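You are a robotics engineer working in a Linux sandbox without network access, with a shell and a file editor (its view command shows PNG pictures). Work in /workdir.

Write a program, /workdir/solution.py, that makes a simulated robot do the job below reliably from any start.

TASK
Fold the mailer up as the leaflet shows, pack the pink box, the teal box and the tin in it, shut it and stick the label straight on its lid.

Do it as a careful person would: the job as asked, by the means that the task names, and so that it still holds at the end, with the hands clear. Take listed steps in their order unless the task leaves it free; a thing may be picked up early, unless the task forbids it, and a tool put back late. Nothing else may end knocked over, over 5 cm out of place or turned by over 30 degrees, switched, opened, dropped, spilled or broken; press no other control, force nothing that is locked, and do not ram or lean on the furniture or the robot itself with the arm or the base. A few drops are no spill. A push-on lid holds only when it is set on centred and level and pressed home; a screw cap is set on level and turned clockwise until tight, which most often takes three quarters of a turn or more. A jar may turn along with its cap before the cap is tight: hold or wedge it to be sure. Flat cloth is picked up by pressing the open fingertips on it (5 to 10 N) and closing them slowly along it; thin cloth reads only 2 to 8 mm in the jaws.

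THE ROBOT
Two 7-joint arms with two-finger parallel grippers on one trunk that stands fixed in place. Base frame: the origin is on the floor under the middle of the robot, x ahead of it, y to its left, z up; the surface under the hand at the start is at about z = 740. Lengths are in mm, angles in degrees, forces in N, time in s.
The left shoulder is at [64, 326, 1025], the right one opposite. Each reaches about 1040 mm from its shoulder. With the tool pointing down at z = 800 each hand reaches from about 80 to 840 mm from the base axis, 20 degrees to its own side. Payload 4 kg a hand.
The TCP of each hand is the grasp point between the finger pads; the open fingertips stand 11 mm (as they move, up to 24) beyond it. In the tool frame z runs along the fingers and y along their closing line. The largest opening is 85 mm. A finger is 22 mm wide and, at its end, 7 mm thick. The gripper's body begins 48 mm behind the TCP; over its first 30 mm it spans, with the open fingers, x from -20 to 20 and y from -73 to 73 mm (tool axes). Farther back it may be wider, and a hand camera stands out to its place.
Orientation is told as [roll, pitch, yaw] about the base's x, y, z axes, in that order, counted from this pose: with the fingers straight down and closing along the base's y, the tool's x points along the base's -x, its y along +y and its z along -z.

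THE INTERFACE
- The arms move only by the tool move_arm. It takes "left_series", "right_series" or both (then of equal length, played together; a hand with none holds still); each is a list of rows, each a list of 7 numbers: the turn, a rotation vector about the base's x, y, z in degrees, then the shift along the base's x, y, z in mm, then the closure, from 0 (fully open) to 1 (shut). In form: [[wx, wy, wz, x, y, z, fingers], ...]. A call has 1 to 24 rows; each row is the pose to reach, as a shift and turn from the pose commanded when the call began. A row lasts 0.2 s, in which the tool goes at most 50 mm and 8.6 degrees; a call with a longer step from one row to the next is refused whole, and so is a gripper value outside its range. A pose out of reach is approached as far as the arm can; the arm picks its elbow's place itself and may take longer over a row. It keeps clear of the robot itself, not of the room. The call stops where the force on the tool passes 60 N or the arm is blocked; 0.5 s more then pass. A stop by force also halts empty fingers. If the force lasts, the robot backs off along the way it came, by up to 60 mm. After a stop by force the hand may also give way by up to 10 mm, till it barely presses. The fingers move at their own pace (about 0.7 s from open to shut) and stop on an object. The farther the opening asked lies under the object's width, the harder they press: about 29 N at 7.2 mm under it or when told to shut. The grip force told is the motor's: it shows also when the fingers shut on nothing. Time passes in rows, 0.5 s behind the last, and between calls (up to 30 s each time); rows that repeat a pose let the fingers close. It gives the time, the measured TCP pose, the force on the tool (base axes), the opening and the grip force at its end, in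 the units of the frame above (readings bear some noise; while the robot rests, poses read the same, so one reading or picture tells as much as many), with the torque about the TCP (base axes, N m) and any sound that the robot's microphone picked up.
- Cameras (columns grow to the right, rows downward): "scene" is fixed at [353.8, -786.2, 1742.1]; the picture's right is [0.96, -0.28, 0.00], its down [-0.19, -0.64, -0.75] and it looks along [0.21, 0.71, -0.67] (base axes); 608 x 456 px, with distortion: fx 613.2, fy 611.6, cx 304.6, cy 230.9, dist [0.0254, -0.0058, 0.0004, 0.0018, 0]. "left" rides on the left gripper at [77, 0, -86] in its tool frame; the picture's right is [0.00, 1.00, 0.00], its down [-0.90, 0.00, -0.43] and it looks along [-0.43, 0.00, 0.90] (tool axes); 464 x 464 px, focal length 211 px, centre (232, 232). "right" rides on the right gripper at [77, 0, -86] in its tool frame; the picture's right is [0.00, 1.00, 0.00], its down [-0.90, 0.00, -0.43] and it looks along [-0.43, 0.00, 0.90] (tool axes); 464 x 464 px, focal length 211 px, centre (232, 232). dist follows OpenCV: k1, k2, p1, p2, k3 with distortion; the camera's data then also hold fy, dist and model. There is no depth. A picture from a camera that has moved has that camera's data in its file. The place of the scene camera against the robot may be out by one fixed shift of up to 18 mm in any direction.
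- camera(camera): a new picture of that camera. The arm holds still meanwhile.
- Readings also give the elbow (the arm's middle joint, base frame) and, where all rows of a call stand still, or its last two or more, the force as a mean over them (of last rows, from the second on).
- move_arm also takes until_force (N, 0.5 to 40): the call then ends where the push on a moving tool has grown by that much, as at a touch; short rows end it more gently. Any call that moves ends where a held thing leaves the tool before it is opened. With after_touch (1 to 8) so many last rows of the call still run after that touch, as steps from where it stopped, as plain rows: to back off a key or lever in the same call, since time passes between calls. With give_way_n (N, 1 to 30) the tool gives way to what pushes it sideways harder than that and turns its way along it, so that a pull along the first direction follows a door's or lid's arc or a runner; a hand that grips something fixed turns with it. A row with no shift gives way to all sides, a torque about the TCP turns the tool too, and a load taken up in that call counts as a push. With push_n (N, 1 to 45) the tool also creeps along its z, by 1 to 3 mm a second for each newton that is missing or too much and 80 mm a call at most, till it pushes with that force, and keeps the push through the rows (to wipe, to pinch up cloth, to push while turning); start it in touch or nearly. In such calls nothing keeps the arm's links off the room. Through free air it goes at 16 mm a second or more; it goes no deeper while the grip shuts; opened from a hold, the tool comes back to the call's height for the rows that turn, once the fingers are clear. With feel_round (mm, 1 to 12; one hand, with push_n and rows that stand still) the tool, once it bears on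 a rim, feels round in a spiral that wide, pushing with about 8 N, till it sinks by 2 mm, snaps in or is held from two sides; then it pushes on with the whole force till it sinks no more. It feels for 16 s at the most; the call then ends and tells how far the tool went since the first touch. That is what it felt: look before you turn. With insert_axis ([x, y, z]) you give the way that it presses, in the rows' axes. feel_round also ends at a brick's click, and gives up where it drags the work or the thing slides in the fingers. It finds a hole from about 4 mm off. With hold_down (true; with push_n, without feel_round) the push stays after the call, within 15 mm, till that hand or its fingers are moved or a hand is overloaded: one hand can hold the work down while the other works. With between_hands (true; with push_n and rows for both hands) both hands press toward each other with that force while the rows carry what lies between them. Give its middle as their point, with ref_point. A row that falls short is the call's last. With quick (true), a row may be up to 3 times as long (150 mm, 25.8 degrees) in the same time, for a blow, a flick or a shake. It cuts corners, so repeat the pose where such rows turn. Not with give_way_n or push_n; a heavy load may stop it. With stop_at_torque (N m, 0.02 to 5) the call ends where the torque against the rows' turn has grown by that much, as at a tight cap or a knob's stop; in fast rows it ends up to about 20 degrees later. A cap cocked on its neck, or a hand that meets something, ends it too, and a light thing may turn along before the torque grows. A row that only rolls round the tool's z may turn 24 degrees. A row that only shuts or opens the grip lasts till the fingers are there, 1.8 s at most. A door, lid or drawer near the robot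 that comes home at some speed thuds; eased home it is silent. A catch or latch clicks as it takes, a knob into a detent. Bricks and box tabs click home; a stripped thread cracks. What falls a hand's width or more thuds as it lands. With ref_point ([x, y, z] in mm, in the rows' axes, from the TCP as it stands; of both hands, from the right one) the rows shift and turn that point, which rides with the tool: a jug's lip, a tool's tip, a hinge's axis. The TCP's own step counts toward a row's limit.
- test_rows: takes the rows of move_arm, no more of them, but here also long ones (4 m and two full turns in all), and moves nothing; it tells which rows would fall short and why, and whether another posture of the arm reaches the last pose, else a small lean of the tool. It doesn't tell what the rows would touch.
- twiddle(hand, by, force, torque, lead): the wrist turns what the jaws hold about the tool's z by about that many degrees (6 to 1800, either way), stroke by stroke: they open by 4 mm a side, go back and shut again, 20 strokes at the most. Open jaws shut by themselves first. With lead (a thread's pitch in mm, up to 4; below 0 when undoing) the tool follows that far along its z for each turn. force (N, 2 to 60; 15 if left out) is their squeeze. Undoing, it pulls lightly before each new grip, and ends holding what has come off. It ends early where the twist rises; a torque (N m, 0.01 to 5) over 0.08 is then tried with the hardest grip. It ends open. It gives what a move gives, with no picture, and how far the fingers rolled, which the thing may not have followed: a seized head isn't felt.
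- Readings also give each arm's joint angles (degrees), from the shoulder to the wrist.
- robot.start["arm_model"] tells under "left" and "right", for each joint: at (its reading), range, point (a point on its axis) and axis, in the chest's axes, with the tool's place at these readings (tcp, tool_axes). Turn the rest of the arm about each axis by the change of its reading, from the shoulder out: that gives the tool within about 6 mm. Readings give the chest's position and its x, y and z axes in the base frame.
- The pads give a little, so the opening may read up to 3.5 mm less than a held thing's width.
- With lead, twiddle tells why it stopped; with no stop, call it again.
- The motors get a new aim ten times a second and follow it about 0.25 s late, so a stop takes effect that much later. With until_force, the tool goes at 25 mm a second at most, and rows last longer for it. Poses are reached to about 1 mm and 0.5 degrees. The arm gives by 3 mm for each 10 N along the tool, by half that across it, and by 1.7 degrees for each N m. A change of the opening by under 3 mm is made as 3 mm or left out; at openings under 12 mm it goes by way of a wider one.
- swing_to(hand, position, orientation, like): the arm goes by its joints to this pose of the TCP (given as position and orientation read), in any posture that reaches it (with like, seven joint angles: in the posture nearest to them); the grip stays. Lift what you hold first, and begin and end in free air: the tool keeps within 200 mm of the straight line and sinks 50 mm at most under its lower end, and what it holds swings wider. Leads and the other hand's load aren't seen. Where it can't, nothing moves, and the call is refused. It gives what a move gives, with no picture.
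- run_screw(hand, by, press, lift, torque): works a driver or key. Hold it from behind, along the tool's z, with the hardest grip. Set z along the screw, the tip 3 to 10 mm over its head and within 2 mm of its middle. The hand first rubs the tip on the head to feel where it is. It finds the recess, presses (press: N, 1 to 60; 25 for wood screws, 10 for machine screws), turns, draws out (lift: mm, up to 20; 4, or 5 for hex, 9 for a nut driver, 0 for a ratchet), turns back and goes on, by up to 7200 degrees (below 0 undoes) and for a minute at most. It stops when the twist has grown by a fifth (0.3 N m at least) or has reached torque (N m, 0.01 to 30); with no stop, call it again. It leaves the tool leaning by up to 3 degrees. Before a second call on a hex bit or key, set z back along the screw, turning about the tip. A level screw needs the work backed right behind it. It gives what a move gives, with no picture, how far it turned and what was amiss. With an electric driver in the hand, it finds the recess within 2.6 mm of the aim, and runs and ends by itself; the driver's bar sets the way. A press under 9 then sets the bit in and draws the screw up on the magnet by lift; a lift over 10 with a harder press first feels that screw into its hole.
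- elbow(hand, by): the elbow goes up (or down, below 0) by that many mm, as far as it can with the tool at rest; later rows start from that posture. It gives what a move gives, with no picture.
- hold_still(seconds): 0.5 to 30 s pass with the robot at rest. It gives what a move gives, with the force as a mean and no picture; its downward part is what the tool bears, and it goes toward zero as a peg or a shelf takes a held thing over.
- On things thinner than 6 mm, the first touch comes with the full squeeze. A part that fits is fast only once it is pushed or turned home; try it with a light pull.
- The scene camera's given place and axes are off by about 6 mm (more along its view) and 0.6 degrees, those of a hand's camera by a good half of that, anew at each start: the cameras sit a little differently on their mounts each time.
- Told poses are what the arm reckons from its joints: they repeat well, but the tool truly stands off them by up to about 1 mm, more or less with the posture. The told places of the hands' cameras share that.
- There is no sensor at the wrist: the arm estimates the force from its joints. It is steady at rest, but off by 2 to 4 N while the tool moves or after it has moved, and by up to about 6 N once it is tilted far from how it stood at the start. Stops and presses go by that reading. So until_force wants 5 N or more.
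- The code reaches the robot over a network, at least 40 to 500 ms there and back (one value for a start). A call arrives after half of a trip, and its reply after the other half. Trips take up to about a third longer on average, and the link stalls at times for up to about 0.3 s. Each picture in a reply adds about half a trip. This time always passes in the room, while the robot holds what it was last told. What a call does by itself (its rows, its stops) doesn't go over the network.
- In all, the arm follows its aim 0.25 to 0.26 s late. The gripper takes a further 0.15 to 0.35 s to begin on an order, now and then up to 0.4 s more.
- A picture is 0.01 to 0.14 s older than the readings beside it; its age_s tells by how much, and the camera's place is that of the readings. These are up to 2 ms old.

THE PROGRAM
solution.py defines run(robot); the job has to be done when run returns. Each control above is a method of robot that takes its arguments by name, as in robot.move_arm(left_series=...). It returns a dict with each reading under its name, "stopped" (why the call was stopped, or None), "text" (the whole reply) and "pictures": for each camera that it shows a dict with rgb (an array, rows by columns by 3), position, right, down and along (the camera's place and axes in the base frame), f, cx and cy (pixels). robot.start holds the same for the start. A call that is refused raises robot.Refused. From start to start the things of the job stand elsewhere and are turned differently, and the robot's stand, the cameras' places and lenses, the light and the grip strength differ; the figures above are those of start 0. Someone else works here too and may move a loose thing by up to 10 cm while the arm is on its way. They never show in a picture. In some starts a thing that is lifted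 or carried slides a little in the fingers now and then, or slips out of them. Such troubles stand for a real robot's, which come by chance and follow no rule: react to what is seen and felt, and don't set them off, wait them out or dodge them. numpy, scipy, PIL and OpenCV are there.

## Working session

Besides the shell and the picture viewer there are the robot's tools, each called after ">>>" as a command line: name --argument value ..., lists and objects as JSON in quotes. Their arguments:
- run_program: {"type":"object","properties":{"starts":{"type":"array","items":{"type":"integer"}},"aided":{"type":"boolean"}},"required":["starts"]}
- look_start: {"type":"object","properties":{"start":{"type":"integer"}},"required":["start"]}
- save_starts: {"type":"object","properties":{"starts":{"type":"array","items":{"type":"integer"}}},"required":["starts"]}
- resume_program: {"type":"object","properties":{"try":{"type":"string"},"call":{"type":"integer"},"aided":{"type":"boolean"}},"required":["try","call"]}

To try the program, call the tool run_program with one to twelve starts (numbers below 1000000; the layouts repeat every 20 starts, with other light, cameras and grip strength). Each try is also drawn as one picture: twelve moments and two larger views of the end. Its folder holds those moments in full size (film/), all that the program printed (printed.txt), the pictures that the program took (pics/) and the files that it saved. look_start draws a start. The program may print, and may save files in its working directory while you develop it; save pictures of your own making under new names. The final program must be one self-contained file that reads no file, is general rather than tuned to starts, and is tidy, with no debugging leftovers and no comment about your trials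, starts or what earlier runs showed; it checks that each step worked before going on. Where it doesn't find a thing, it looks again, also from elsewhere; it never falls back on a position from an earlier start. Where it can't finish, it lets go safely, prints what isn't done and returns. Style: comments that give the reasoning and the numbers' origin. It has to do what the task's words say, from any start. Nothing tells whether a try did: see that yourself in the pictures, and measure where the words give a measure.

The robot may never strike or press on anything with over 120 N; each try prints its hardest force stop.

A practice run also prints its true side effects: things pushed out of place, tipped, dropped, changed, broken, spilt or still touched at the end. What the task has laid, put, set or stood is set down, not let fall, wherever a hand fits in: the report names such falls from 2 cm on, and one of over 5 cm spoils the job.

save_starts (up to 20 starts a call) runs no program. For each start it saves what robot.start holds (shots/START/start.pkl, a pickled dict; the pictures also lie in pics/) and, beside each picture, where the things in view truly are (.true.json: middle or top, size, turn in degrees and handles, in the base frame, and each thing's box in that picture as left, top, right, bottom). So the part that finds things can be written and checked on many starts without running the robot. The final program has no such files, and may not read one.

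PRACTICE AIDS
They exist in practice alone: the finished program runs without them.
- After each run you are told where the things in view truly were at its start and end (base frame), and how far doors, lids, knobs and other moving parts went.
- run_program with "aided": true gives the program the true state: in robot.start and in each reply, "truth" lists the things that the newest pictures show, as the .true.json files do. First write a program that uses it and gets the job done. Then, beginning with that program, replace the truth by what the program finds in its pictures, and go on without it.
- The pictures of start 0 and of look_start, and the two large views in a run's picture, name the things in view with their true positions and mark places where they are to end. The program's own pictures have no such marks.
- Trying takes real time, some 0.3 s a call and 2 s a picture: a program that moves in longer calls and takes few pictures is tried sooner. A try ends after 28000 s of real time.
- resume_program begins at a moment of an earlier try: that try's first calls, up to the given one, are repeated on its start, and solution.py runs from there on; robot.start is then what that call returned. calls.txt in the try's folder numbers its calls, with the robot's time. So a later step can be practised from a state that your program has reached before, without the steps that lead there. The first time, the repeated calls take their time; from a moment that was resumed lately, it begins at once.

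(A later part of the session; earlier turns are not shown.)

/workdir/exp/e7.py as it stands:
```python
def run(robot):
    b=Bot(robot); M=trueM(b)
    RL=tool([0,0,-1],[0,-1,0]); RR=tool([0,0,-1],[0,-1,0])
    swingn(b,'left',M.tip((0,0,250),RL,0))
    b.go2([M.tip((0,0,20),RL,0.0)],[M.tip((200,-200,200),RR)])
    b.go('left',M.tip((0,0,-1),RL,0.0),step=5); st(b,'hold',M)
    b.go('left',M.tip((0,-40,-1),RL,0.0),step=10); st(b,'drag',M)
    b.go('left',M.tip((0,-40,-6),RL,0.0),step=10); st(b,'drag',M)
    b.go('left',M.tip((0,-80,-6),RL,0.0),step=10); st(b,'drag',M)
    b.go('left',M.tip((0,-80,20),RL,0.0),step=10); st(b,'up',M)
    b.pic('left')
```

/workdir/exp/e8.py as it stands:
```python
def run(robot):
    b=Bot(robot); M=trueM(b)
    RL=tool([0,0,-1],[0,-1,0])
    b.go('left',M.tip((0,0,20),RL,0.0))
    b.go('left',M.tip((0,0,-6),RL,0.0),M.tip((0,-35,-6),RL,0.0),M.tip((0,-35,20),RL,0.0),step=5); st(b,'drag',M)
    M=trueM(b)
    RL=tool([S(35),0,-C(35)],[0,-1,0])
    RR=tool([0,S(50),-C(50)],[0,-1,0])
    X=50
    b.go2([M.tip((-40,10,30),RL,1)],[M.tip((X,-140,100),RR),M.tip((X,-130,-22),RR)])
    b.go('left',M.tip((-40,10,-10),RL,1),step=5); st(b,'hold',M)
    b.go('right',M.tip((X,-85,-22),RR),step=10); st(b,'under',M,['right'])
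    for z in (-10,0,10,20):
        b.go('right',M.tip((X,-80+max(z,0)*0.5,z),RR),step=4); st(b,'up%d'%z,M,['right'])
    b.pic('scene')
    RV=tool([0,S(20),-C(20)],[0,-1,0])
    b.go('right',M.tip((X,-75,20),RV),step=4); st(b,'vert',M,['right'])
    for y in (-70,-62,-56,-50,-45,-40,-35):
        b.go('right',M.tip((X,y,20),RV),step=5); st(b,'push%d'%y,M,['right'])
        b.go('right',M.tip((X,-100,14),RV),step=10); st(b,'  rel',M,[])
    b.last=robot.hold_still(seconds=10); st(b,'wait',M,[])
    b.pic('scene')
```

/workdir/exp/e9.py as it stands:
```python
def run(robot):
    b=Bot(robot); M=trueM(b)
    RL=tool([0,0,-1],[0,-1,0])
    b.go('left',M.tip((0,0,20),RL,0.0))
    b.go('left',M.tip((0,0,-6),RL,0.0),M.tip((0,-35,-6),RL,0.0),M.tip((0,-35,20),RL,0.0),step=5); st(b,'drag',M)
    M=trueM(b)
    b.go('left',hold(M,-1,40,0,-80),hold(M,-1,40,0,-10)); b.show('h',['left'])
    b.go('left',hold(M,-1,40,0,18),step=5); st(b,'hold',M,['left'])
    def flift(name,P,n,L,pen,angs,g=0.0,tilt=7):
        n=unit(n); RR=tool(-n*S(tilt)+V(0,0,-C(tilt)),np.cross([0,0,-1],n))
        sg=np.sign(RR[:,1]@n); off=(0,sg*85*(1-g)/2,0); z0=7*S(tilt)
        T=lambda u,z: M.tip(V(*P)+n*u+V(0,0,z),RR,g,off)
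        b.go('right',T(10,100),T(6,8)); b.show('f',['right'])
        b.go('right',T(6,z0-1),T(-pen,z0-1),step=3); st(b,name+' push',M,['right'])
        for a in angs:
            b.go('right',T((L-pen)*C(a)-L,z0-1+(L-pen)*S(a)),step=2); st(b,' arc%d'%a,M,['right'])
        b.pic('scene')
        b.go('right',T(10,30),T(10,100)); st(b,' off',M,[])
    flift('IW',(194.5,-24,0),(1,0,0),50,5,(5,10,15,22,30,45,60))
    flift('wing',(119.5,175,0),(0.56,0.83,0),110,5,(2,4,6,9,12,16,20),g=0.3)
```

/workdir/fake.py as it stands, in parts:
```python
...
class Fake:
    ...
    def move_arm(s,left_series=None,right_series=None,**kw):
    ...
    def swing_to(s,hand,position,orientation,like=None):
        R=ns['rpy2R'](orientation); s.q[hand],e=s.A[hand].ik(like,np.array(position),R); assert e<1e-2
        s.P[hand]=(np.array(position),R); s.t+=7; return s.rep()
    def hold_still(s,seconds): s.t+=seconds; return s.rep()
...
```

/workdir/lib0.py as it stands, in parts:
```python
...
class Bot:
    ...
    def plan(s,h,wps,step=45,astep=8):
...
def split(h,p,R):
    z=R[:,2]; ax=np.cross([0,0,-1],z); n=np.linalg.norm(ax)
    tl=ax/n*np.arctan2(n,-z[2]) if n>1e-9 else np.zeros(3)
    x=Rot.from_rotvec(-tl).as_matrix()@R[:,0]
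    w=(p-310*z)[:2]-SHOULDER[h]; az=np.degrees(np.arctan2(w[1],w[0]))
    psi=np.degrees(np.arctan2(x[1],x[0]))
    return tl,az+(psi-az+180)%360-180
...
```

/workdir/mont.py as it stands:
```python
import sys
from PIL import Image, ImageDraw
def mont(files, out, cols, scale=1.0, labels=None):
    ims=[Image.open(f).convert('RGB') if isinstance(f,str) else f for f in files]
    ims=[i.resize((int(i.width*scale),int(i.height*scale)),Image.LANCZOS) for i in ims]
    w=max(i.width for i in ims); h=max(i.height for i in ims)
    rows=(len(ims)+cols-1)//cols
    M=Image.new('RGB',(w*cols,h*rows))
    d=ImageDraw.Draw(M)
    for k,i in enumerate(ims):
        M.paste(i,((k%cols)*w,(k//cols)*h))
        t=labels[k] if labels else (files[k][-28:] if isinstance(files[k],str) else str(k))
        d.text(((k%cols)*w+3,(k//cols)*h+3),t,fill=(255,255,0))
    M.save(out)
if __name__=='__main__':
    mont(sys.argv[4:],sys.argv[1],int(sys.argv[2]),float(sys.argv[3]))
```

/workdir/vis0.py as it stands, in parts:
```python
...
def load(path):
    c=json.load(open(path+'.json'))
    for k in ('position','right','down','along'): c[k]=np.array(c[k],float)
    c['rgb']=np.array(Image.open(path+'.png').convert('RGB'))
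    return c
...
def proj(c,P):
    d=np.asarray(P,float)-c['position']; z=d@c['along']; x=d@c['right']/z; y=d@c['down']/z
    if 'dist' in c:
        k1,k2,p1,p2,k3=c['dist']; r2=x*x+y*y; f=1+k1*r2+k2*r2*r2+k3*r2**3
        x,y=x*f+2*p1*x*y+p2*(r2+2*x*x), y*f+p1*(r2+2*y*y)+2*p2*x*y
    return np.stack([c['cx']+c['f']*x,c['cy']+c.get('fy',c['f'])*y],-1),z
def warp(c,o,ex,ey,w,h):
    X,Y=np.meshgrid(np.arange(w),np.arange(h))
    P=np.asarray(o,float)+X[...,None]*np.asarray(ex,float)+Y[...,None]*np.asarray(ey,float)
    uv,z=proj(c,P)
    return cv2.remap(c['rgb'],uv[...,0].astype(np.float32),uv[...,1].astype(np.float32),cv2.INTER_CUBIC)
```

```bash
cd /workdir && cat > t4.py <<'E'
import numpy as np, cv2, json
from vis0 import *
ims=[]
for s in range(20):
    c=load(f'shots/{s}/pics/000_scene')
    w=warp(c,(1100,700,740),(0,-3.5,0),(-3.5,0,0),400,250).copy()
    cv2.putText(w,str(s),(5,20),0,0.7,(255,255,0),2)
    ims.append(w)
W=np.vstack([np.hstack(ims[i:i+4]) for i in range(0,20,4)])
cv2.imwrite('v/m.png',W[...,::-1])
E
python3 t4.py
```

```text
(no output)
```

View /workdir/v/m.png

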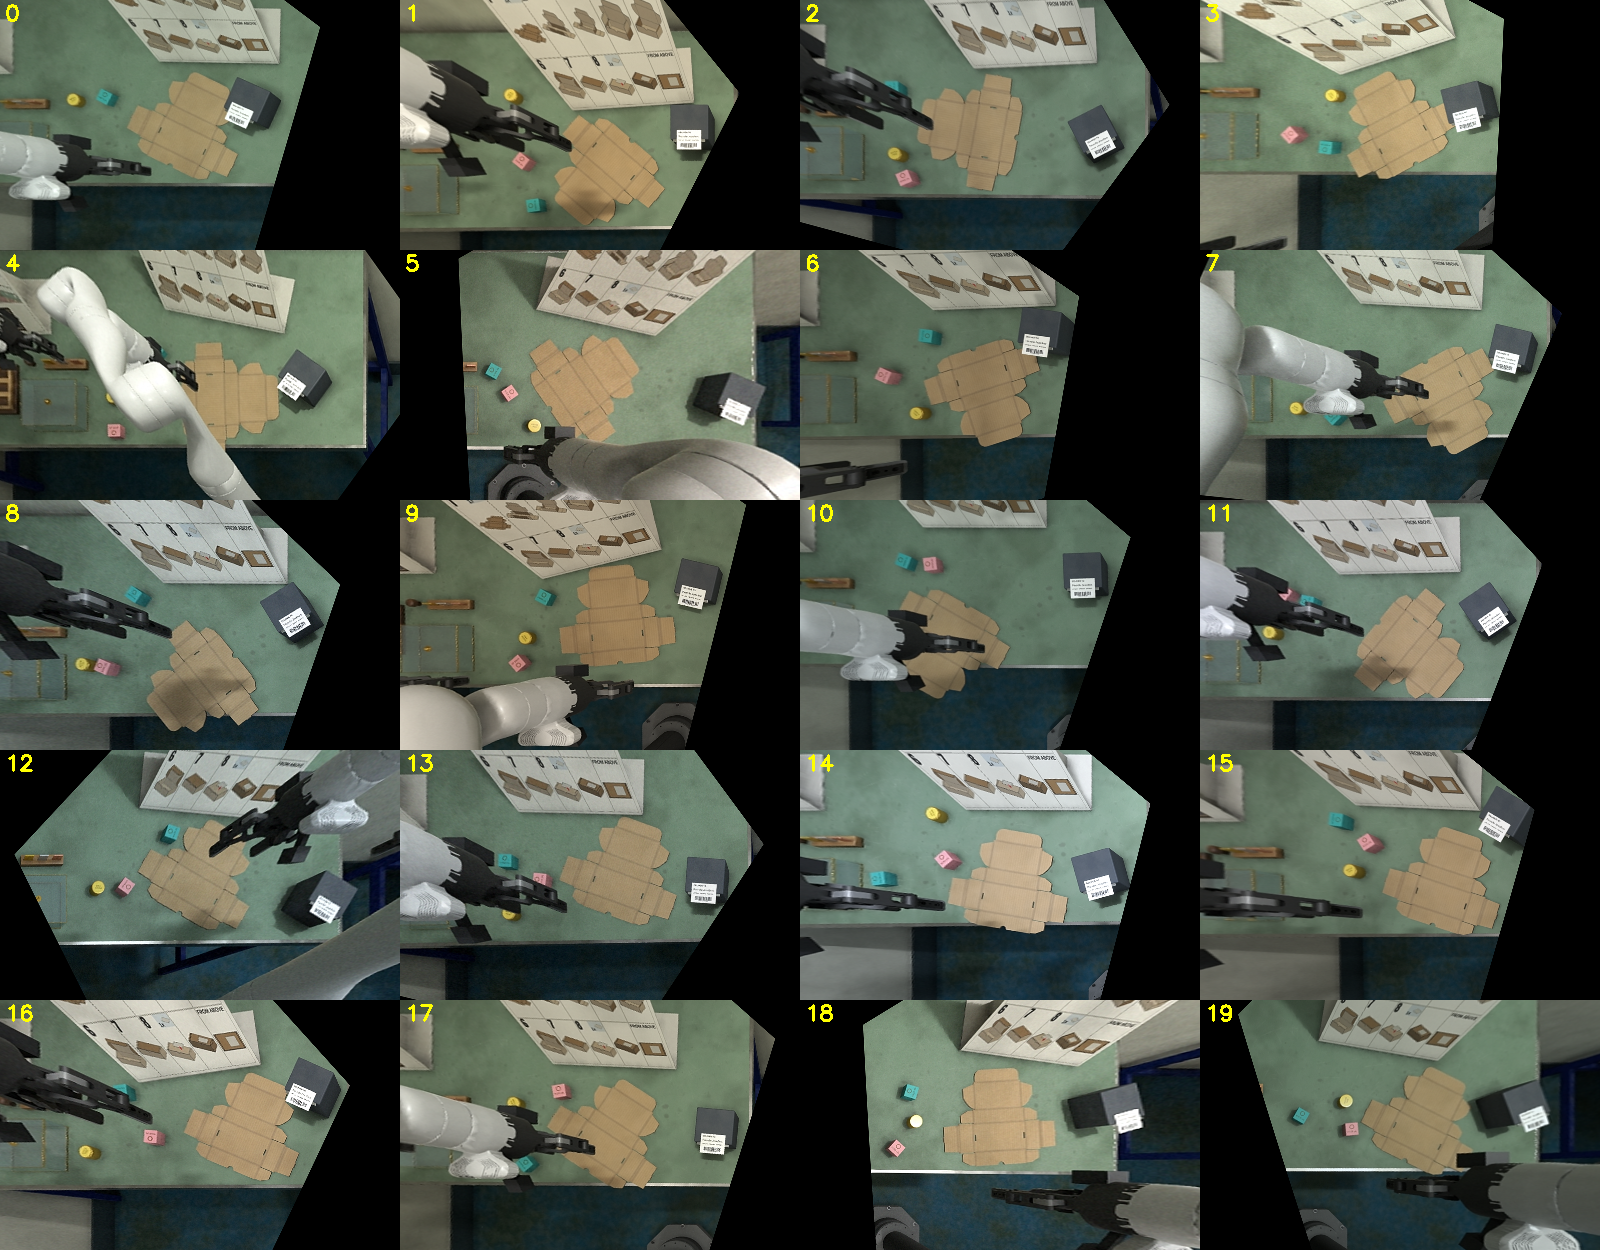

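```bash
cd /workdir && python3 - <<'E'
import json,glob
for s in range(20):
    T={}
    for f in glob.glob(f'shots/{s}/pics/*.true.json'):
        for x in json.load(open(f))['things']: T[x['name']]=x
    o=f'{s:2d} '
    for n in ('mailer','pink box','teal box','tin','label','leaflet'):
        t=T.get(n); o+=f"{n[:4]}({t['centre'][0]:.0f},{t['centre'][1]:.0f},{t['yaw']:.0f}) " if t else n[:4]+'? '
    print(o, T['mailer']['centre'][2])
    if s==1: print([ (n,T[n]['centre'],T[n]['size']) for n in T if 'mailer' not in n])
E
grep -n -i -B3 -A3 drag exp/e7.py exp/e8.py exp/e9.py | cut -c1-220 | head -50; grep -h -i drag runs/01[234]*/printed.txt runs/02[13]*/printed.txt runs/032*/printed.txt | cut -c1-200
```

```text
 0 mail(606,66,-116) pink(514,333,168) teal(752,320,-117) tin(744,431,116) labe(670,-181,-114) leaf?  741.0
 1 mail(535,-51,49) pink(531,247,-129) teal(380,207,8) tin(755,283,-36) labe(570,-342,-90) leaf?  741.0
[('pink box', [531.0, 247.0, 752.0], [42.0, 42.0, 24.0]), ('teal box', [380.0, 207.0, 752.0], [42.0, 42.0, 24.0]), ('tin', [755.0, 283.0, 750.0], [44.0, 44.0, 21.0]), ('label', [570.0, -342.0, 816.0], [76.0, 60.0, 0.0])]
 2 mail(622,16,-10) pink(456,276,-67) teal(755,316,1) tin(538,311,107) labe(543,-398,-62) leaf?  741.0
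 3 mail(622,-18,-62) pink(637,343,-137) teal(595,220,83) tin(772,206,-139) labe(684,-298,-76) leaf?  741.0
 4 mail(565,-38,-178) pink(448,281,91) teal(720,140,52) tin(565,289,179) labe(569,-350,-126) leaf?  741.0
 5 mail(597,107,-145) pink(592,330,-145) teal(666,384,-28) tin(482,245,82) labe(529,-360,-113) leaf?  741.0
 6 mail(663,52,107) pink(662,356,-25) teal(792,213,173) tin(535,251,46) labe(730,-201,-99) leaf?  741.0
 7 mail(628,-142,118) pink(622,131,-48) teal(519,205,-46) tin(549,333,-123) labe(683,-405,-104) leaf?  741.0
 8 mail(496,-62,39) pink(512,279,-24) teal(751,175,-126) tin(521,351,175) labe(625,-394,-59) leaf?  741.0
 9 mail(627,-57,-85) pink(533,268,130) teal(754,178,-117) tin(618,244,-143) labe(741,-336,-104) leaf?  741.0
10 mail(628,147,61) pink(844,204,7) teal(853,294,-22) tin(638,408,116) labe(744,-327,-88) leaf?  741.0
11 mail(609,4,141) pink(760,379,-128) teal(728,299,-11) tin(627,429,-160) labe(641,-356,-55) leaf?  741.0
12 mail(585,36,-120) pink(586,280,144) teal(764,126,-19) tin(584,374,-92) labe(476,-314,-121) leaf?  741.0
13 mail(636,-76,-111) pink(657,170,-7) teal(722,283,-92) tin(548,275,72) labe(580,-386,-95) leaf?  741.0
14 mail(584,-49,-100) pink(716,134,-50) teal(654,346,8) tin(869,175,27) labe(603,-409,-75) leaf?  741.0
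15 mail(579,-150,-108) pink(760,70,-58) teal(834,167,173) tin(669,129,115) labe(773,-397,-120) leaf?  741.0
16 mail(603,-157,-113) pink(615,128,86) teal(767,229,98) tin(566,347,155) labe(709,-400,-114) leaf?  741.0
17 mail(581,-15,-123) pink(765,114,-80) teal(520,228,-139) tin(724,270,19) labe(579,-416,-95) leaf?  741.0
18 mail(630,-2,-86) pink(584,373,-131) teal(775,326,-16) tin(676,306,-158) labe(673,-331,-74) leaf?  741.0
19 mail(622,-50,-116) pink(642,189,-85) teal(687,360,-120) tin(738,207,164) labe(664,-349,-69) leaf?  741.0
exp/e7.py-4-    swingn(b,'left',M.tip((0,0,250),RL,0))
exp/e7.py-5-    b.go2([M.tip((0,0,20),RL,0.0)],[M.tip((200,-200,200),RR)])
exp/e7.py-6-    b.go('left',M.tip((0,0,-1),RL,0.0),step=5); st(b,'hold',M)
exp/e7.py:7:    b.go('left',M.tip((0,-40,-1),RL,0.0),step=10); st(b,'drag',M)
exp/e7.py:8:    b.go('left',M.tip((0,-40,-6),RL,0.0),step=10); st(b,'drag',M)
exp/e7.py:9:    b.go('left',M.tip((0,-80,-6),RL,0.0),step=10); st(b,'drag',M)
exp/e7.py-10-    b.go('left',M.tip((0,-80,20),RL,0.0),step=10); st(b,'up',M)
exp/e7.py-11-    b.pic('left')
--
exp/e8.py-2-    b=Bot(robot); M=trueM(b)
exp/e8.py-3-    RL=tool([0,0,-1],[0,-1,0])
exp/e8.py-4-    b.go('left',M.tip((0,0,20),RL,0.0))
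exp/e8.py:5:    b.go('left',M.tip((0,0,-6),RL,0.0),M.tip((0,-35,-6),RL,0.0),M.tip((0,-35,20),RL,0.0),step=5); st(b,'drag',M)
exp/e8.py-6-    M=trueM(b)
exp/e8.py-7-    RL=tool([S(35),0,-C(35)],[0,-1,0])
exp/e8.py-8-    RR=tool([0,S(50),-C(50)],[0,-1,0])
--
exp/e9.py-2-    b=Bot(robot); M=trueM(b)
exp/e9.py-3-    RL=tool([0,0,-1],[0,-1,0])
exp/e9.py-4-    b.go('left',M.tip((0,0,20),RL,0.0))
exp/e9.py:5:    b.go('left',M.tip((0,0,-6),RL,0.0),M.tip((0,-35,-6),RL,0.0),M.tip((0,-35,20),RL,0.0),step=5); st(b,'drag',M)
exp/e9.py-6-    M=trueM(b)
exp/e9.py-7-    b.go('left',hold(M,-1,40,0,-80),hold(M,-1,40,0,-10)); b.show('h',['left'])
exp/e9.py-8-    b.go('left',hold(M,-1,40,0,18),step=5); st(b,'hold',M,['left'])
drag t12 M[606, -5, 741],-85,0  |l [  0.2 -37.6   3.1] F[1. 3. 6.] |r [ 200.2 -200.2  200.5] F[-1.  0.  1.]
drag t12 M[606, -5, 741],-85,0  |l [  0.7 -37.7   2.9] F[-1.  0. 12.] |r [ 200.2 -200.4  200.6] F[-1.  0.  1.]
drag t14 M[574, -8, 741],-85,0 lBE=0 |l [  1.1 -75.1   2.8] F[ 1.  6. 10.] |r [ 200.2 -200.2  200.5] F[-1.  0.  0.]
drag t21 M[541, -13, 742],-85,0 lFE=0 lBE=0 |l [  0.2 -34.9  19.6] F[ 0.  0. -1.] |r [ 195.5 -144.6  200.6] F[-1.  0.  1.]
drag t21 M[540, -12, 742],-85,0 lFE=0 lBE=0 |l [  0.1 -35.3  20. ] F[ 1.  1. -1.] |r [ 195.5 -144.6  200.6] F[-0.  0.  1.]
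dragged t40 M[581, 1, 742],-90,0 lOW=2 lWT=9 lIW=68 |l [-154.7    0.2   28.1] F[1. 3. 0.]
dragged t40 M[571, 1, 742],-90,0 lFE=80 |l [-93.5 -71.5  19.2] F[2. 3. 4.]
dragged t41 M[558, 0, 742],-90,0 lBE=80 |l [-93.   72.2  19.9] F[1. 5. 4.]
```

```bash
cd /workdir && cat > t5.py <<'E'
import numpy as np, cv2, json, glob
from vis0 import *
import PIL.Image, PIL.ImageDraw
np.set_printoptions(precision=2,suppress=True,linewidth=200)
rows={}
for s in range(20):
    T={}
    for f in glob.glob(f'shots/{s}/pics/*.true.json'):
        for x in json.load(open(f))['things']: T[x['name']]=x
    for cam in ('left','right','scene'):
        c=load(f'shots/{s}/pics/000_{cam}'); im=cv2.GaussianBlur(c['rgb'].astype(np.float32),(0,0),1)+4
        u=np.log(im[...,0]/im[...,1]); v=np.log(im[...,2]/im[...,1]); g=im[...,1]
        m=(u<-0.08)&(v<-0.08)&(u>-0.5)&(v>-0.5)&(g>60)
        if m.sum()<3000: continue
        t=np.array([np.median(u[m]),np.median(v[m]),np.median(g[m])]); rows.setdefault('table',[]).append(t)
        rows.setdefault('tablesd',[]).append([*np.percentile(u[m]-t[0],[3,97]),*np.percentile(v[m]-t[1],[3,97])])
        if cam=='scene': continue
        vis={x['name'] for x in json.load(open(f'shots/{s}/pics/000_{cam}.true.json'))['things']}
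        for n in ('mailer','pink box','teal box','tin','label'):
            if n not in vis: continue
            P=np.array(T[n]['centre'])+[0,0,12 if n not in('mailer','label') else 0]
            (x,y),z=proj(c,P); x,y=int(x),int(y)
            if not(5<x<459 and 5<y<250): continue
            w=np.s_[y-4:y+5,x-4:x+5]; rows.setdefault(n,[]).append([np.median(u[w])-t[0],np.median(v[w])-t[1],np.median(g[w])/t[2]])
for n,r in rows.items():
    r=np.array(r); print(n,len(r)); print(np.percentile(r,[0,10,50,90,100],axis=0).T)
E
python3 t5.py; python3 mont.py v/m.png 5 0.8 shots/{0,1,3,4,5,7,8,10,12,16}/pics/000_{left,right}.png
```

```text
table 60
[[ -0.26  -0.2   -0.16  -0.11  -0.09]
 [ -0.27  -0.24  -0.18  -0.13  -0.09]
 [101.68 110.5  127.01 148.39 167.46]]
tablesd 60
[[-0.17 -0.03 -0.02 -0.01 -0.01]
 [ 0.01  0.02  0.04  0.07  0.14]
 [-0.04 -0.03 -0.02 -0.02 -0.02]
 [ 0.01  0.02  0.04  0.1   0.17]]
pink box 16
[[0.39 0.48 0.5  0.51 0.52]
 [0.17 0.17 0.18 0.19 0.2 ]
 [1.06 1.06 1.2  1.28 1.32]]
mailer 28
[[ 0.29  0.3   0.31  0.32  0.33]
 [-0.13 -0.12 -0.12 -0.11 -0.1 ]
 [ 0.89  1.09  1.17  1.28  1.39]]
teal box 6
[[-0.68 -0.65 -0.54 -0.45 -0.43]
 [ 0.13  0.14  0.14  0.14  0.15]
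 [ 1.06  1.11  1.19  1.32  1.33]]
tin 15
[[ 0.23  0.24  0.26  0.27  0.27]
 [-0.68 -0.68 -0.66 -0.62 -0.44]
 [ 1.24  1.36  1.48  1.59  1.65]]
label 3
[[0.15 0.15 0.16 0.17 0.18]
 [0.15 0.15 0.16 0.17 0.17]
 [1.76 1.79 1.9  1.91 1.91]]
```

View /workdir/v/m.png

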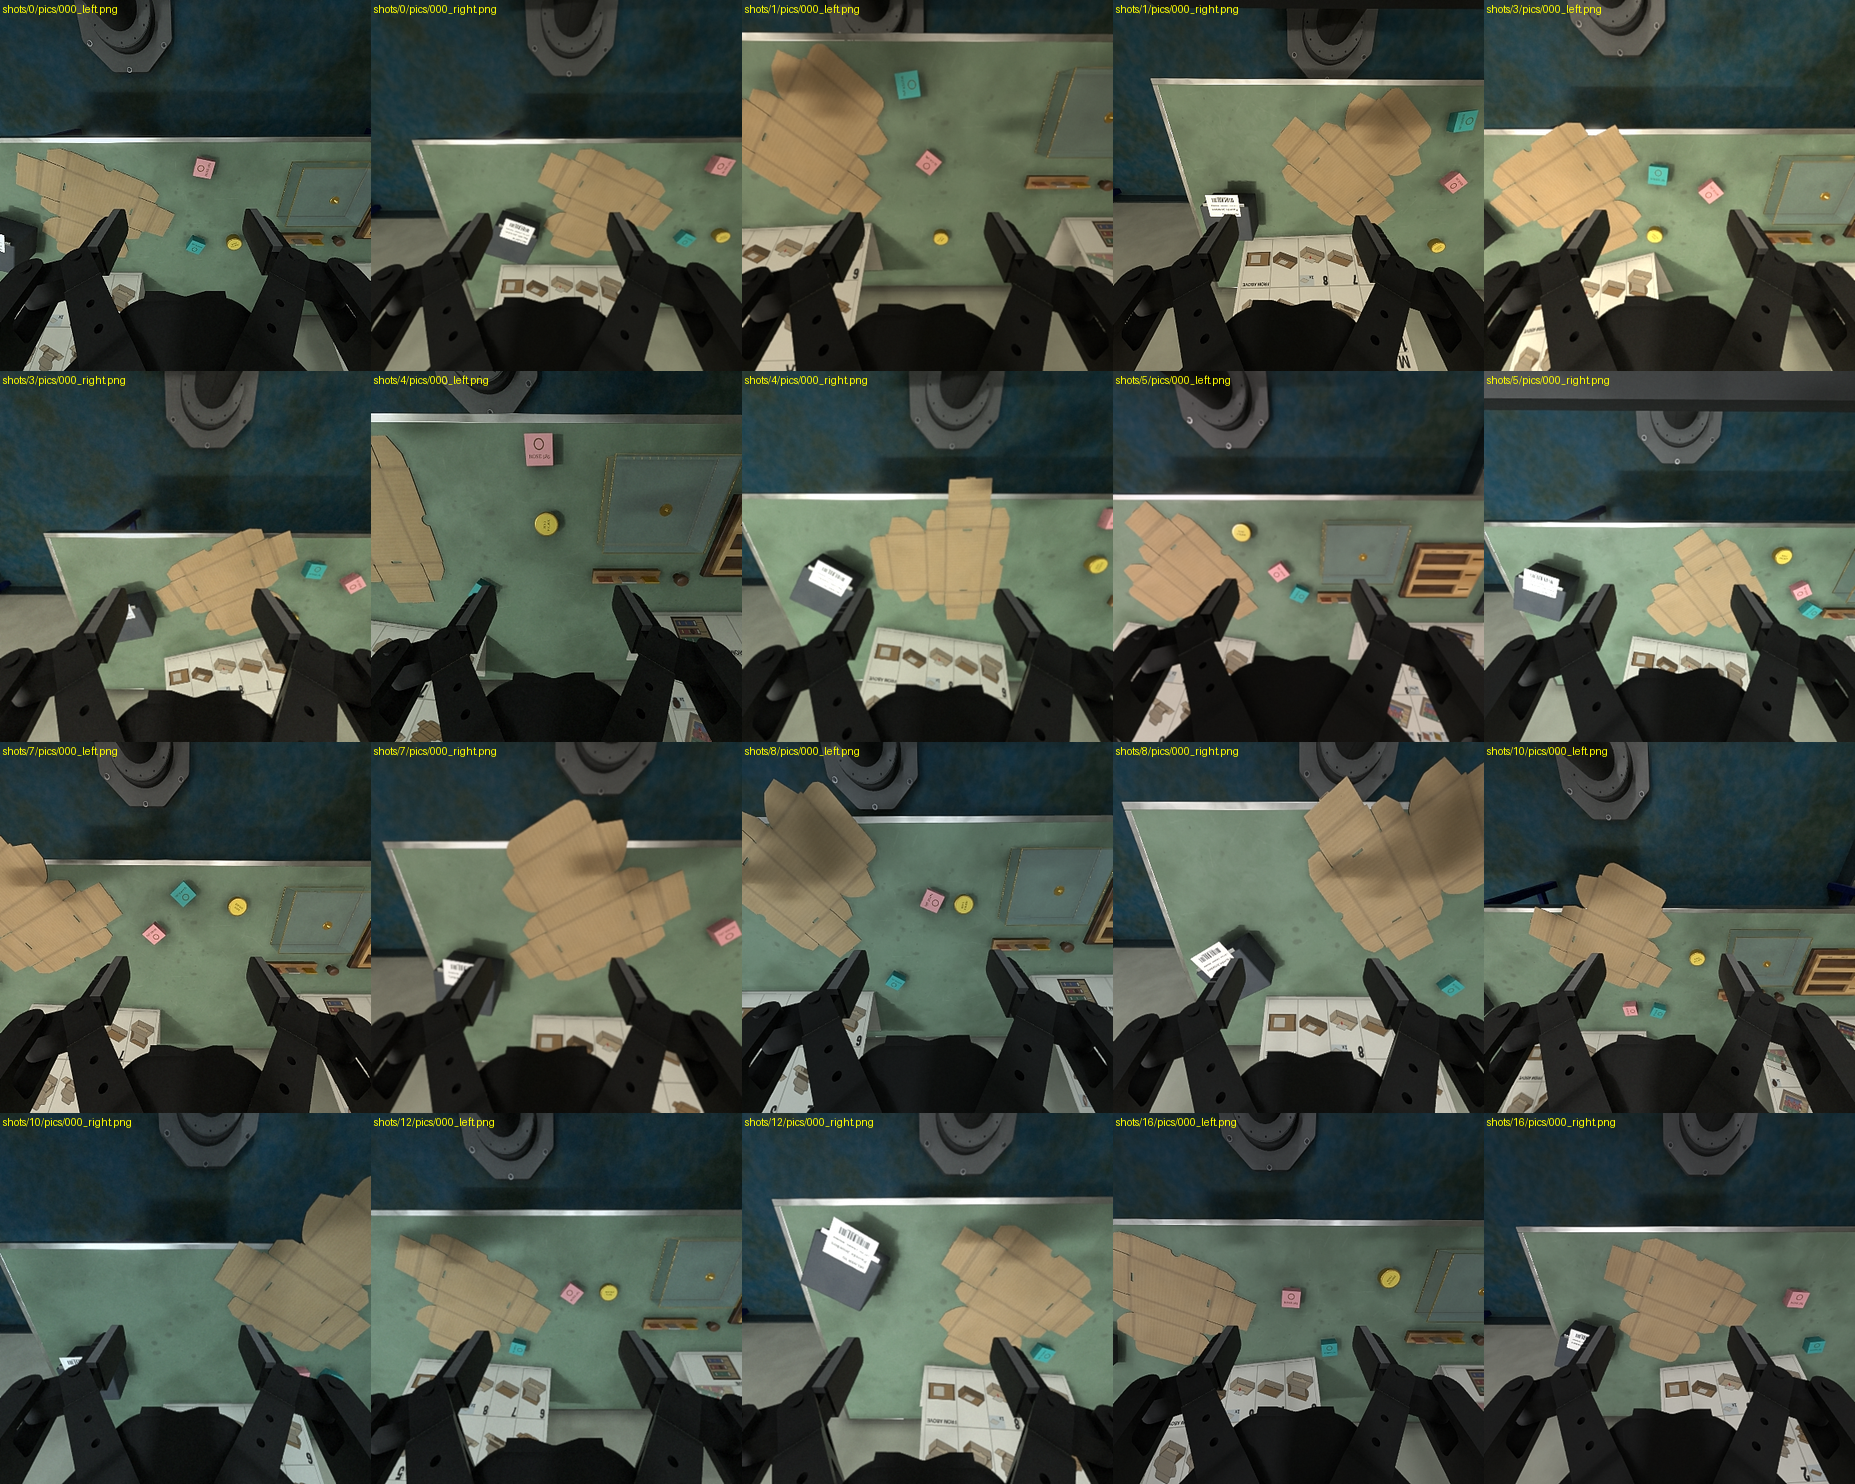

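```bash
mkdir -p /workdir/src && cd /workdir/src && cat > a_base.py <<'E'
"""Fold a roll-end mailer, pack it, shut it and label it, with two arms.

The hand cameras fit a jointed model of the mailer to its outline against the table.
Every step starts from such a fit, and the next fit tells whether it worked or has to
be done again. Lengths are in mm, angles in degrees, forces in N.

The mailer's own frame has its origin under the middle of the floor panel, x along
the box's length, y toward the lid and z up. The work is done with y pointing away
from the robot, so that each hand has one end of the box to itself.
"""
from collections import namedtuple

import cv2
import numpy as np
from scipy.spatial.transform import Rotation

TABLE = 740.0
LEFT, RIGHT = -1, 1     # sign of the mailer's x on that side
FRONT, BACK = -1, 1     # sign of the mailer's y at that wall
SQUARE = -90.0          # the mailer's yaw with its front wall toward the robot
X, Y, Z = np.eye(3)


class Trouble(Exception):
    """A step could not be carried through."""


# ------------------------------------------------------------------------ geometry

def vec(*values):
    return np.array(values, float)


def unit(v):
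    return np.asarray(v, float) / np.linalg.norm(v)


def sin(degrees):
    return np.sin(np.radians(degrees))


def cos(degrees):
    return np.cos(np.radians(degrees))


def wrap(degrees, period=360):
    return (degrees + period / 2) % period - period / 2


def spin(rotvec):
    """Rotation matrix of a rotation vector in degrees."""
    return cv2.Rodrigues(np.radians(np.asarray(rotvec, float)))[0]


def spin_of(R):
    return Rotation.from_matrix(R).as_rotvec(degrees=True)


def tool(z, x):
    """Tool axes: fingers along z, camera as nearly toward x as that allows."""
    z = unit(z)
    x = unit(x - np.dot(x, z) * z)
    return np.c_[x, np.cross(z, x), z]


def leaning(side, out, front, camera=-Y):
    """A tool that points down, its top leaning out to one side and to the front."""
    return spin(X * front) @ tool((-side * sin(out), 0, -cos(out)), camera)


def pinching(along, across, slant, camera=1):
    """Jaws flat on a flap that runs `along`, coming at its edge `slant` toward `across`."""
    return tool(-along * cos(slant) - across * sin(slant),
                camera * (along * sin(slant) - across * cos(slant)))


def tip_reach(gap):
    """How far the fingertips stand beyond the TCP: they swing on links 57 mm long."""
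    return np.sqrt(57.15 ** 2 - (gap / 2 - 5.5) ** 2) - 32.7


class Pose(namedtuple('Pose', 'p R gap')):
    """Place and axes of the TCP, and the opening of the jaws."""

    def opened(self, gap):
        return self._replace(gap=gap)

    def backed(self, distance):
        return self._replace(p=self.p - self.R[:, 2] * distance)

    def raised(self, distance):
        return self._replace(p=self.p + Z * distance)

    def above(self, height):
        return self.raised(max(0, TABLE + height - self.p[2]))


class Frame:
    def __init__(self, origin, R):
        self.origin, self.R = np.asarray(origin, float), R

    @classmethod
    def on_table(cls, x, y, yaw):
        return cls((x, y, TABLE), spin(Z * yaw))

    def at(self, points):
        return np.asarray(points, float) @ self.R.T + self.origin

    def local(self, points):
        return (np.asarray(points, float) - self.origin) @ self.R

    def shifted(self, *offset):
        return Frame(self.at(offset), self.R)

    def hinged(self, pivot, rotvec):
        """This frame turned about a line through `pivot`, both given in its own axes."""
        R = spin(rotvec)
        return Frame(self.at(pivot - R @ pivot), self.R @ R)

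    def tip(self, point, R, gap=0, spot=(0, 0, 0)):
        """The pose that puts the middle of the fingertips, or a `spot` off it, at `point`."""
        R = self.R @ R
        return Pose(self.at(point) - R @ (Z * tip_reach(gap) + spot), R, gap)

    def pad(self, point, R, gap, toward, ahead=0):
        """The same for the end of one pad: that of the finger on the side `toward`."""
        return self.tip(point, R, gap, (0, np.sign(R[:, 1] @ toward) * gap / 2, ahead))


def sweep(pose_at, *keys, step=6):
    """Poses from the first key (left out) through the others, at most `step` apart."""
    keys = [np.atleast_1d(key).astype(float) for key in keys]
    poses = []
    for a, b in zip(keys, keys[1:]):
        n = max(1, int(np.ceil(np.abs(b - a).max() / step)))
        poses += [pose_at(*(a + (b - a) * k / n)) for k in range(1, n + 1)]
    return poses


def rows_through(start, poses, step=48, turn=8.4):
    """Cut the way into rows within the interface's limits (50 mm, 8.6 or, rolling, 24 degrees)."""
    rows = []
    for goal in poses:
        shift, rotvec = goal.p - start.p, spin_of(goal.R @ start.R.T)
        rolls = np.linalg.norm(shift) + np.linalg.norm(np.cross(rotvec, start.R[:, 2])) < 1e-3
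        n = max(np.linalg.norm(shift) / step, np.linalg.norm(rotvec) / (23 if rolls else turn))
        n = max(1, int(np.ceil(n - 1e-6)))
        rows += [Pose(start.p + shift * k / n, spin(rotvec * k / n) @ start.R, goal.gap)
                 for k in range(1, n + 1)]
        start = goal
    return rows


def lean_and_heading(R):
    """Split tool axes into a lean from the vertical (a rotation vector) and the camera's heading."""
    axis = np.cross(-Z, R[:, 2])
    size = np.linalg.norm(axis)
    lean = axis / max(size, 1e-9) * np.degrees(np.arctan2(size, -R[2, 2]))
    camera = spin(-lean) @ R[:, 0]
    return lean, np.degrees(np.arctan2(camera[1], camera[0]))


def upright(heading):
    return tool(-Z, vec(cos(heading), sin(heading), 0))


def crossing(start, goal, long_way=False):
    """From one pose to another in free air. Large turns are made first, on the spot."""
    (lean0, heading0), (lean1, heading1) = lean_and_heading(start.R), lean_and_heading(goal.R)
    change = wrap(heading1 - heading0)
    if long_way:
        change -= 360 * np.sign(change)
    poses = []
    if abs(change) > 60:
        poses = [Pose(start.p, spin(lean0) @ upright(heading0 + change * k / 4), goal.gap)
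                 for k in range(1, 5)]
        heading0, change = heading0 + change, 0
    n = max(1, int(np.ceil((abs(change) + np.linalg.norm(lean1 - lean0)) / 25)))
    return poses + [Pose(start.p + (goal.p - start.p) * k / n,
                         spin(lean0 + (lean1 - lean0) * k / n) @ upright(heading0 + change * k / n),
                         goal.gap) for k in range(1, n + 1)]


def hop(start, goal, height, back=0, long_way=False):
    """Rise to `height`, cross over, and come down; the last `back` mm run along the fingers."""
    rise, near = start.above(height), goal.backed(back)
    poses = [rise] + crossing(rise, near.above(height), long_way) + [near, goal]
    return [b for a, b in zip([start] + poses, poses)
            if b.gap != a.gap or not (np.allclose(a.p, b.p) and np.allclose(a.R, b.R))] or [goal]


E
cat > b_robot.py <<'E'
# ----------------------------------------------------------------------- the robot

CLEAR = 235         # a TCP this high passes over the upright lid, which ends at 188
ROOM = 14           # degrees that every joint should keep from its stops
TOOL_DOWN = np.diag([-1.0, 1.0, -1.0])


class Arm:
    """The arm's kinematics, to tell beforehand whether a step would run a joint into its stop."""

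    def __init__(self, start, name):
        model = start['arm_model'][name]
        chest, axes = np.array(start['chest position']), np.array(start['chest axes'])
        self.rest = np.array(model['at'])
        self.low, self.high = np.array(model['range'], float).T
        self.low[3] += 10   # a nearly straight elbow has no strength and follows poorly
        self.points = np.array(model['point']) @ axes + chest
        self.axes = np.array([unit(a) for a in np.array(model['axis']) @ axes])
        self.tcp = np.array(model['tcp']) @ axes + chest
        self.R = Rotation.from_matrix((np.array(model['tool_axes']) @ axes).T).as_matrix()

    def forward(self, joints):
        R, t = np.eye(3), np.zeros(3)
        points, axes = np.zeros((7, 3)), np.zeros((7, 3))
        for i, change in enumerate(joints - self.rest):
            points[i], axes[i] = R @ self.points[i] + t, R @ self.axes[i]
            R = R @ spin(self.axes[i] * change)
            t = points[i] - R @ self.points[i]
        return R @ self.tcp + t, R @ self.R, points, axes

    def solve(self, joints, pose, rounds=10):
        """The nearest joint angles that give the pose (damped least squares), or None."""
        for _ in range(rounds):
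            p, R, points, axes = self.forward(joints)
            error = np.r_[(pose.p - p) / 300, cv2.Rodrigues(pose.R @ R.T)[0].ravel()]
            if np.abs(error).max() < 2e-3:
                return joints
            J = np.vstack([np.cross(axes, p - points).T / 300, axes.T])
            change = J.T @ np.linalg.solve(J @ J.T + 1e-3 * np.eye(6), error)
            joints = joints + np.degrees(change * min(1, 0.4 / np.abs(change).max()))
        return None

    def room(self, joints, start, poses):
        """The least distance of any joint from a stop on the way; the controller moves alike."""
        least = 90.0
        for pose in rows_through(start, poses, 70, 17):
            joints = self.solve(joints, pose)
            if joints is None:
                return -90.0
            least = min(least, (joints - self.low).min(), (self.high - joints).min())
            if least < -10:
                break
        return least

    def postures(self, pose, side):
        """Joint angles for the pose: elbow more or less out to its own side, wrist either way."""
        found = []
        for out in (15, 45, 75):
            for wrist in ((0, 70, -90), (0, 70, 90), (120, -70, 0), (-120, -70, 0)):
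                joints = self.solve(np.r_[-0.5 * out, 25 + 0.6 * out, -out, 95, wrist], pose, 40)
                if joints is not None:
                    joints = wrap(joints)
                    inside = min((joints - self.low).min(), (self.high - joints).min()) > 8
                    if inside and not any(np.abs(joints - q).max() < 12 for q in found):
                        found.append(joints)
        return found


class Hand:
    def __init__(self, rig, name, side):
        self.rig, self.name, self.side = rig, name, side
        self.arm = Arm(rig.robot.start, name)
        self.aim = self.pose        # the pose last commanded; rows count from it
        self.mount = np.zeros(6)    # shift and turn of the camera off its told place

    def read(self, what):
        return np.array(self.rig.reading[f'{self.name}_{what}'], float)

    @property
    def gap(self):
        return float(self.read('finger_gap'))

    @property
    def pose(self):
        R = Rotation.from_euler('xyz', self.read('orientation'), degrees=True).as_matrix()
        return Pose(self.read('position'), R @ TOOL_DOWN, min(85.0, self.gap))

    def go(self, *poses, step=48, turn=8.4, **options):
        return self.rig.play({self: rows_through(self.aim, poses, step, turn)}, **options)

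    def room(self, poses):
        return self.arm.room(self.read('joint angles'), self.aim, poses)

    def plans(self, poses, height=CLEAR, back=0):
        """(room, way to the first pose) for turning the short and the long way round."""
        for long_way in (False, True):
            way = hop(self.aim, poses[0], height, back, long_way)
            yield self.room(way + poses[1:]), way

    def way_to(self, poses, height=CLEAR, back=0):
        """A way to the first pose from which the others can be followed; may change posture."""
        for changed in (False, True):
            best = (-np.inf, None)
            for room, way in self.plans(poses, height, back):
                if room >= ROOM:
                    return way
                best = max(best, (room, way), key=lambda plan: plan[0])
            if changed or not self.change_posture(poses, height, back, best[0] + 4):
                break
        if best[0] < 1:
            raise Trouble(f'the {self.name} arm cannot reach')
        return best[1]

    def reach(self, poses, height=CLEAR, back=0):
        self.go(*self.way_to(poses, height, back))

    def station(self, R):
        """Where the arm changes posture: its wrist before the shoulder, the TCP above everything."""
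        wrist = self.arm.points[1] + vec(380, 0, 0)
        wrist[1] = -self.side * 280
        p = wrist + 310 * R[:, 2]
        return Pose(vec(p[0], p[1], TABLE + 330), R, self.aim.gap)

    def better_postures(self, poses, height=CLEAR, back=0):
        """(room, joint angles) at the station, the best first; a short swing counts for a little."""
        station, now = self.station(poses[0].R), self.read('joint angles')
        way = hop(station, poses[0], height, back) + poses[1:]
        rated = [(self.arm.room(q, station, way), q) for q in self.arm.postures(station, self.side)]
        return sorted(rated, key=lambda r: np.abs(r[1] - now).max() / 30 - min(r[0], 30))

    def change_posture(self, poses, height, back, needed):
        choices = [q for room, q in self.better_postures(poses, height, back) if room > max(needed, 1)]
        if choices:
            self.go(self.aim.above(300))
        return any(self.swing(self.station(poses[0].R), joints) for joints in choices)

    def swing(self, pose, joints):
        angles = Rotation.from_matrix(pose.R @ TOOL_DOWN).as_euler('xyz', degrees=True)
        try:
            self.rig.reading = self.rig.robot.swing_to(
                hand=self.name, position=pose.p.tolist(), orientation=angles.tolist(),
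                like=joints.tolist())
        except self.rig.robot.Refused:
            return False
        self.aim = self.pose.opened(self.aim.gap)
        return True

    def picture(self):
        return View(self.rig.robot.camera(camera=self.name)['pictures'][self.name], self)


class Rig:
    def __init__(self, robot):
        self.robot, self.reading = robot, robot.start
        self.hands = {LEFT: Hand(self, 'left', LEFT), RIGHT: Hand(self, 'right', RIGHT)}
        self.clicks = 0

    def together(self, poses_of, step=48, turn=8.4):
        """Move both hands at once; `poses_of` gives the poses for a side."""
        return self.play({hand: rows_through(hand.aim, poses_of(side), step, turn)
                          for side, hand in self.hands.items()})

    def pause(self, seconds):
        self.reading = self.robot.hold_still(seconds=seconds)

    def play(self, rows, carrying=False, **options):
        """Send the rows, 24 to a call. Returns whether `until_force` ended them at a touch."""
        length = max(map(len, rows.values()))
        rows = {hand: r + r[-1:] * (length - len(r)) for hand, r in rows.items()}
        while any(rows.values()):
            series = {f'{hand.name}_series':
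                      [[*spin_of(row.R @ hand.aim.R.T).tolist(), *(row.p - hand.aim.p).tolist(),
                        float(1 - row.gap / 85)] for row in r[:24]] for hand, r in rows.items()}
            try:
                self.reading = self.robot.move_arm(**series, **options)
            except self.robot.Refused as refusal:
                raise Trouble(f'a move was refused: {refusal}')
            stopped, short = self.reading['stopped'], 'out of reach' in self.reading['text']
            self.clicks += 'click' in str(self.reading.get('heard'))
            if not (stopped or short):
                for hand, r in rows.items():
                    hand.aim, rows[hand] = r[:24][-1], r[24:]
                continue
            row = int(stopped.split('row ')[1].split()[0]) if 'row ' in (stopped or '') else 1
            for hand, r in rows.items():
                hand.aim = hand.pose.opened(r[min(row, len(r)) - 1].gap)
            if stopped and 'left the tool' in stopped and not carrying:
                # Card that slides out between two fingers counts as let go; that is no fault.
                rows = {hand: rows_through(hand.aim, r[row - 1:]) for hand, r in rows.items()}
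                return self.play(rows, **options)
            if stopped and 'until_force' in options and 'left the tool' not in stopped:
                return True
            raise Trouble(stopped or 'a pose was out of reach')
        return False


E
cd /workdir; grep -h -o "NOTE.*" runs/*/printed.txt | cut -c1-230 | sed 's/[0-9.]\+/N/g' | sort | uniq -c | sort -rn | head -20; python3 - <<'E'
import pickle
s=pickle.load(open('shots/18/start.pkl','rb'))
for h in ('left','right'):
    m=s['arm_model'][h]; print(h,m['at'],m['range']); print(m['point']); print(m['axis'])
print({k:(v.keys()) for k,v in s['pictures'].items()})
E
```

```text
     17 NOTE stopped in row N (right hand): the held thing left the tool; the commanded pose is now the measured one
      9 NOTE stops so far: N, the hardest at N N
      7 NOTE stopped in row N (left hand): the held thing left the tool; the commanded pose is now the measured one
      5 NOTE left hand out of reach, approached as far as the arm can: row N (row N: joint N at its end (N is at the shoulder); short by N mm and N degrees)
      4 NOTE right hand out of reach, approached as far as the arm can: row N (row N: the arm would meet the other arm; short by N mm and N degrees)
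      4 NOTE right hand out of reach, approached as far as the arm can: row N (row N: joint N at its end (N is at the shoulder); short by N mm and N degrees)
      2 NOTE heard: click
      1 NOTE stopped in row N (right hand): the force on the tool passed its limit at N N (the readings are from after the stop); the commanded pose is now the measured one
      1 NOTE stopped in row N (right hand): the arm was blocked; the commanded pose is now the measured one
      1 NOTE stopped in row N (left hand): the force on the tool passed its limit at N N (the readings are from after the stop); the commanded pose is now the measured one
      1 NOTE heard: thud, thud
left [138.04, -48.03, 83.08, 93.21, 47.64, 92.99, 124.95] [[-175.0, 175.0], [-126.0, 126.0], [-175.0, 175.0], [2.0, 145.0], [-175.0, 175.0], [-117.0, 117.0], [-175.0, 175.0]]
[[60.0, 330.0, -128.4], [63.6, 326.0, 0.0], [184.2, 425.8, 140.7], [296.8, 528.2, 286.1], [412.4, 355.3, 301.6], [472.8, 268.5, 307.1], [472.7, 268.4, 139.7]]
[[0.0, 0.0, -1.0], [0.6686, -0.7436, 0.0], [0.5529, 0.4971, 0.6687], [0.5742, 0.3543, -0.7381], [0.572, -0.8186, 0.052], [0.8197, 0.5727, -0.0002], [-0.0002, -0.0001, -1.0]]
right [1.72, 20.77, -36.49, 85.77, 12.45, 77.55, 140.86] [[-175.0, 175.0], [-126.0, 126.0], [-175.0, 175.0], [2.0, 145.0], [-175.0, 175.0], [-117.0, 117.0], [-175.0, 175.0]]
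[[60.0, -330.0, -128.4], [60.2, -335.4, 0.0], [134.9, -339.5, 196.7], [205.8, -332.2, 394.8], [360.0, -198.8, 351.2], [440.2, -133.4, 328.4], [440.0, -133.2, 160.9]]
[[0.0, 0.0, 1.0], [-0.0301, 0.9995, 0.0], [-0.3544, -0.0107, -0.935], [-0.58, 0.7869, 0.2109], [-0.7576, -0.6161, 0.2154], [-0.6309, 0.7759, 0.0004], [0.0001, -0.0004, 1.0]]
{'scene': dict_keys(['position', 'right', 'down', 'along', 'f', 'cx', 'cy', 'fy', 'dist', 'model', 'age_s', 'rgb']), 'right': dict_keys(['position', 'right', 'down', 'along', 'f', 'cx', 'cy', 'age_s', 'rgb']), 'left': dict_keys(['position', 'right', 'down', 'along', 'f', 'cx', 'cy', 'age_s', 'rgb'])}
```

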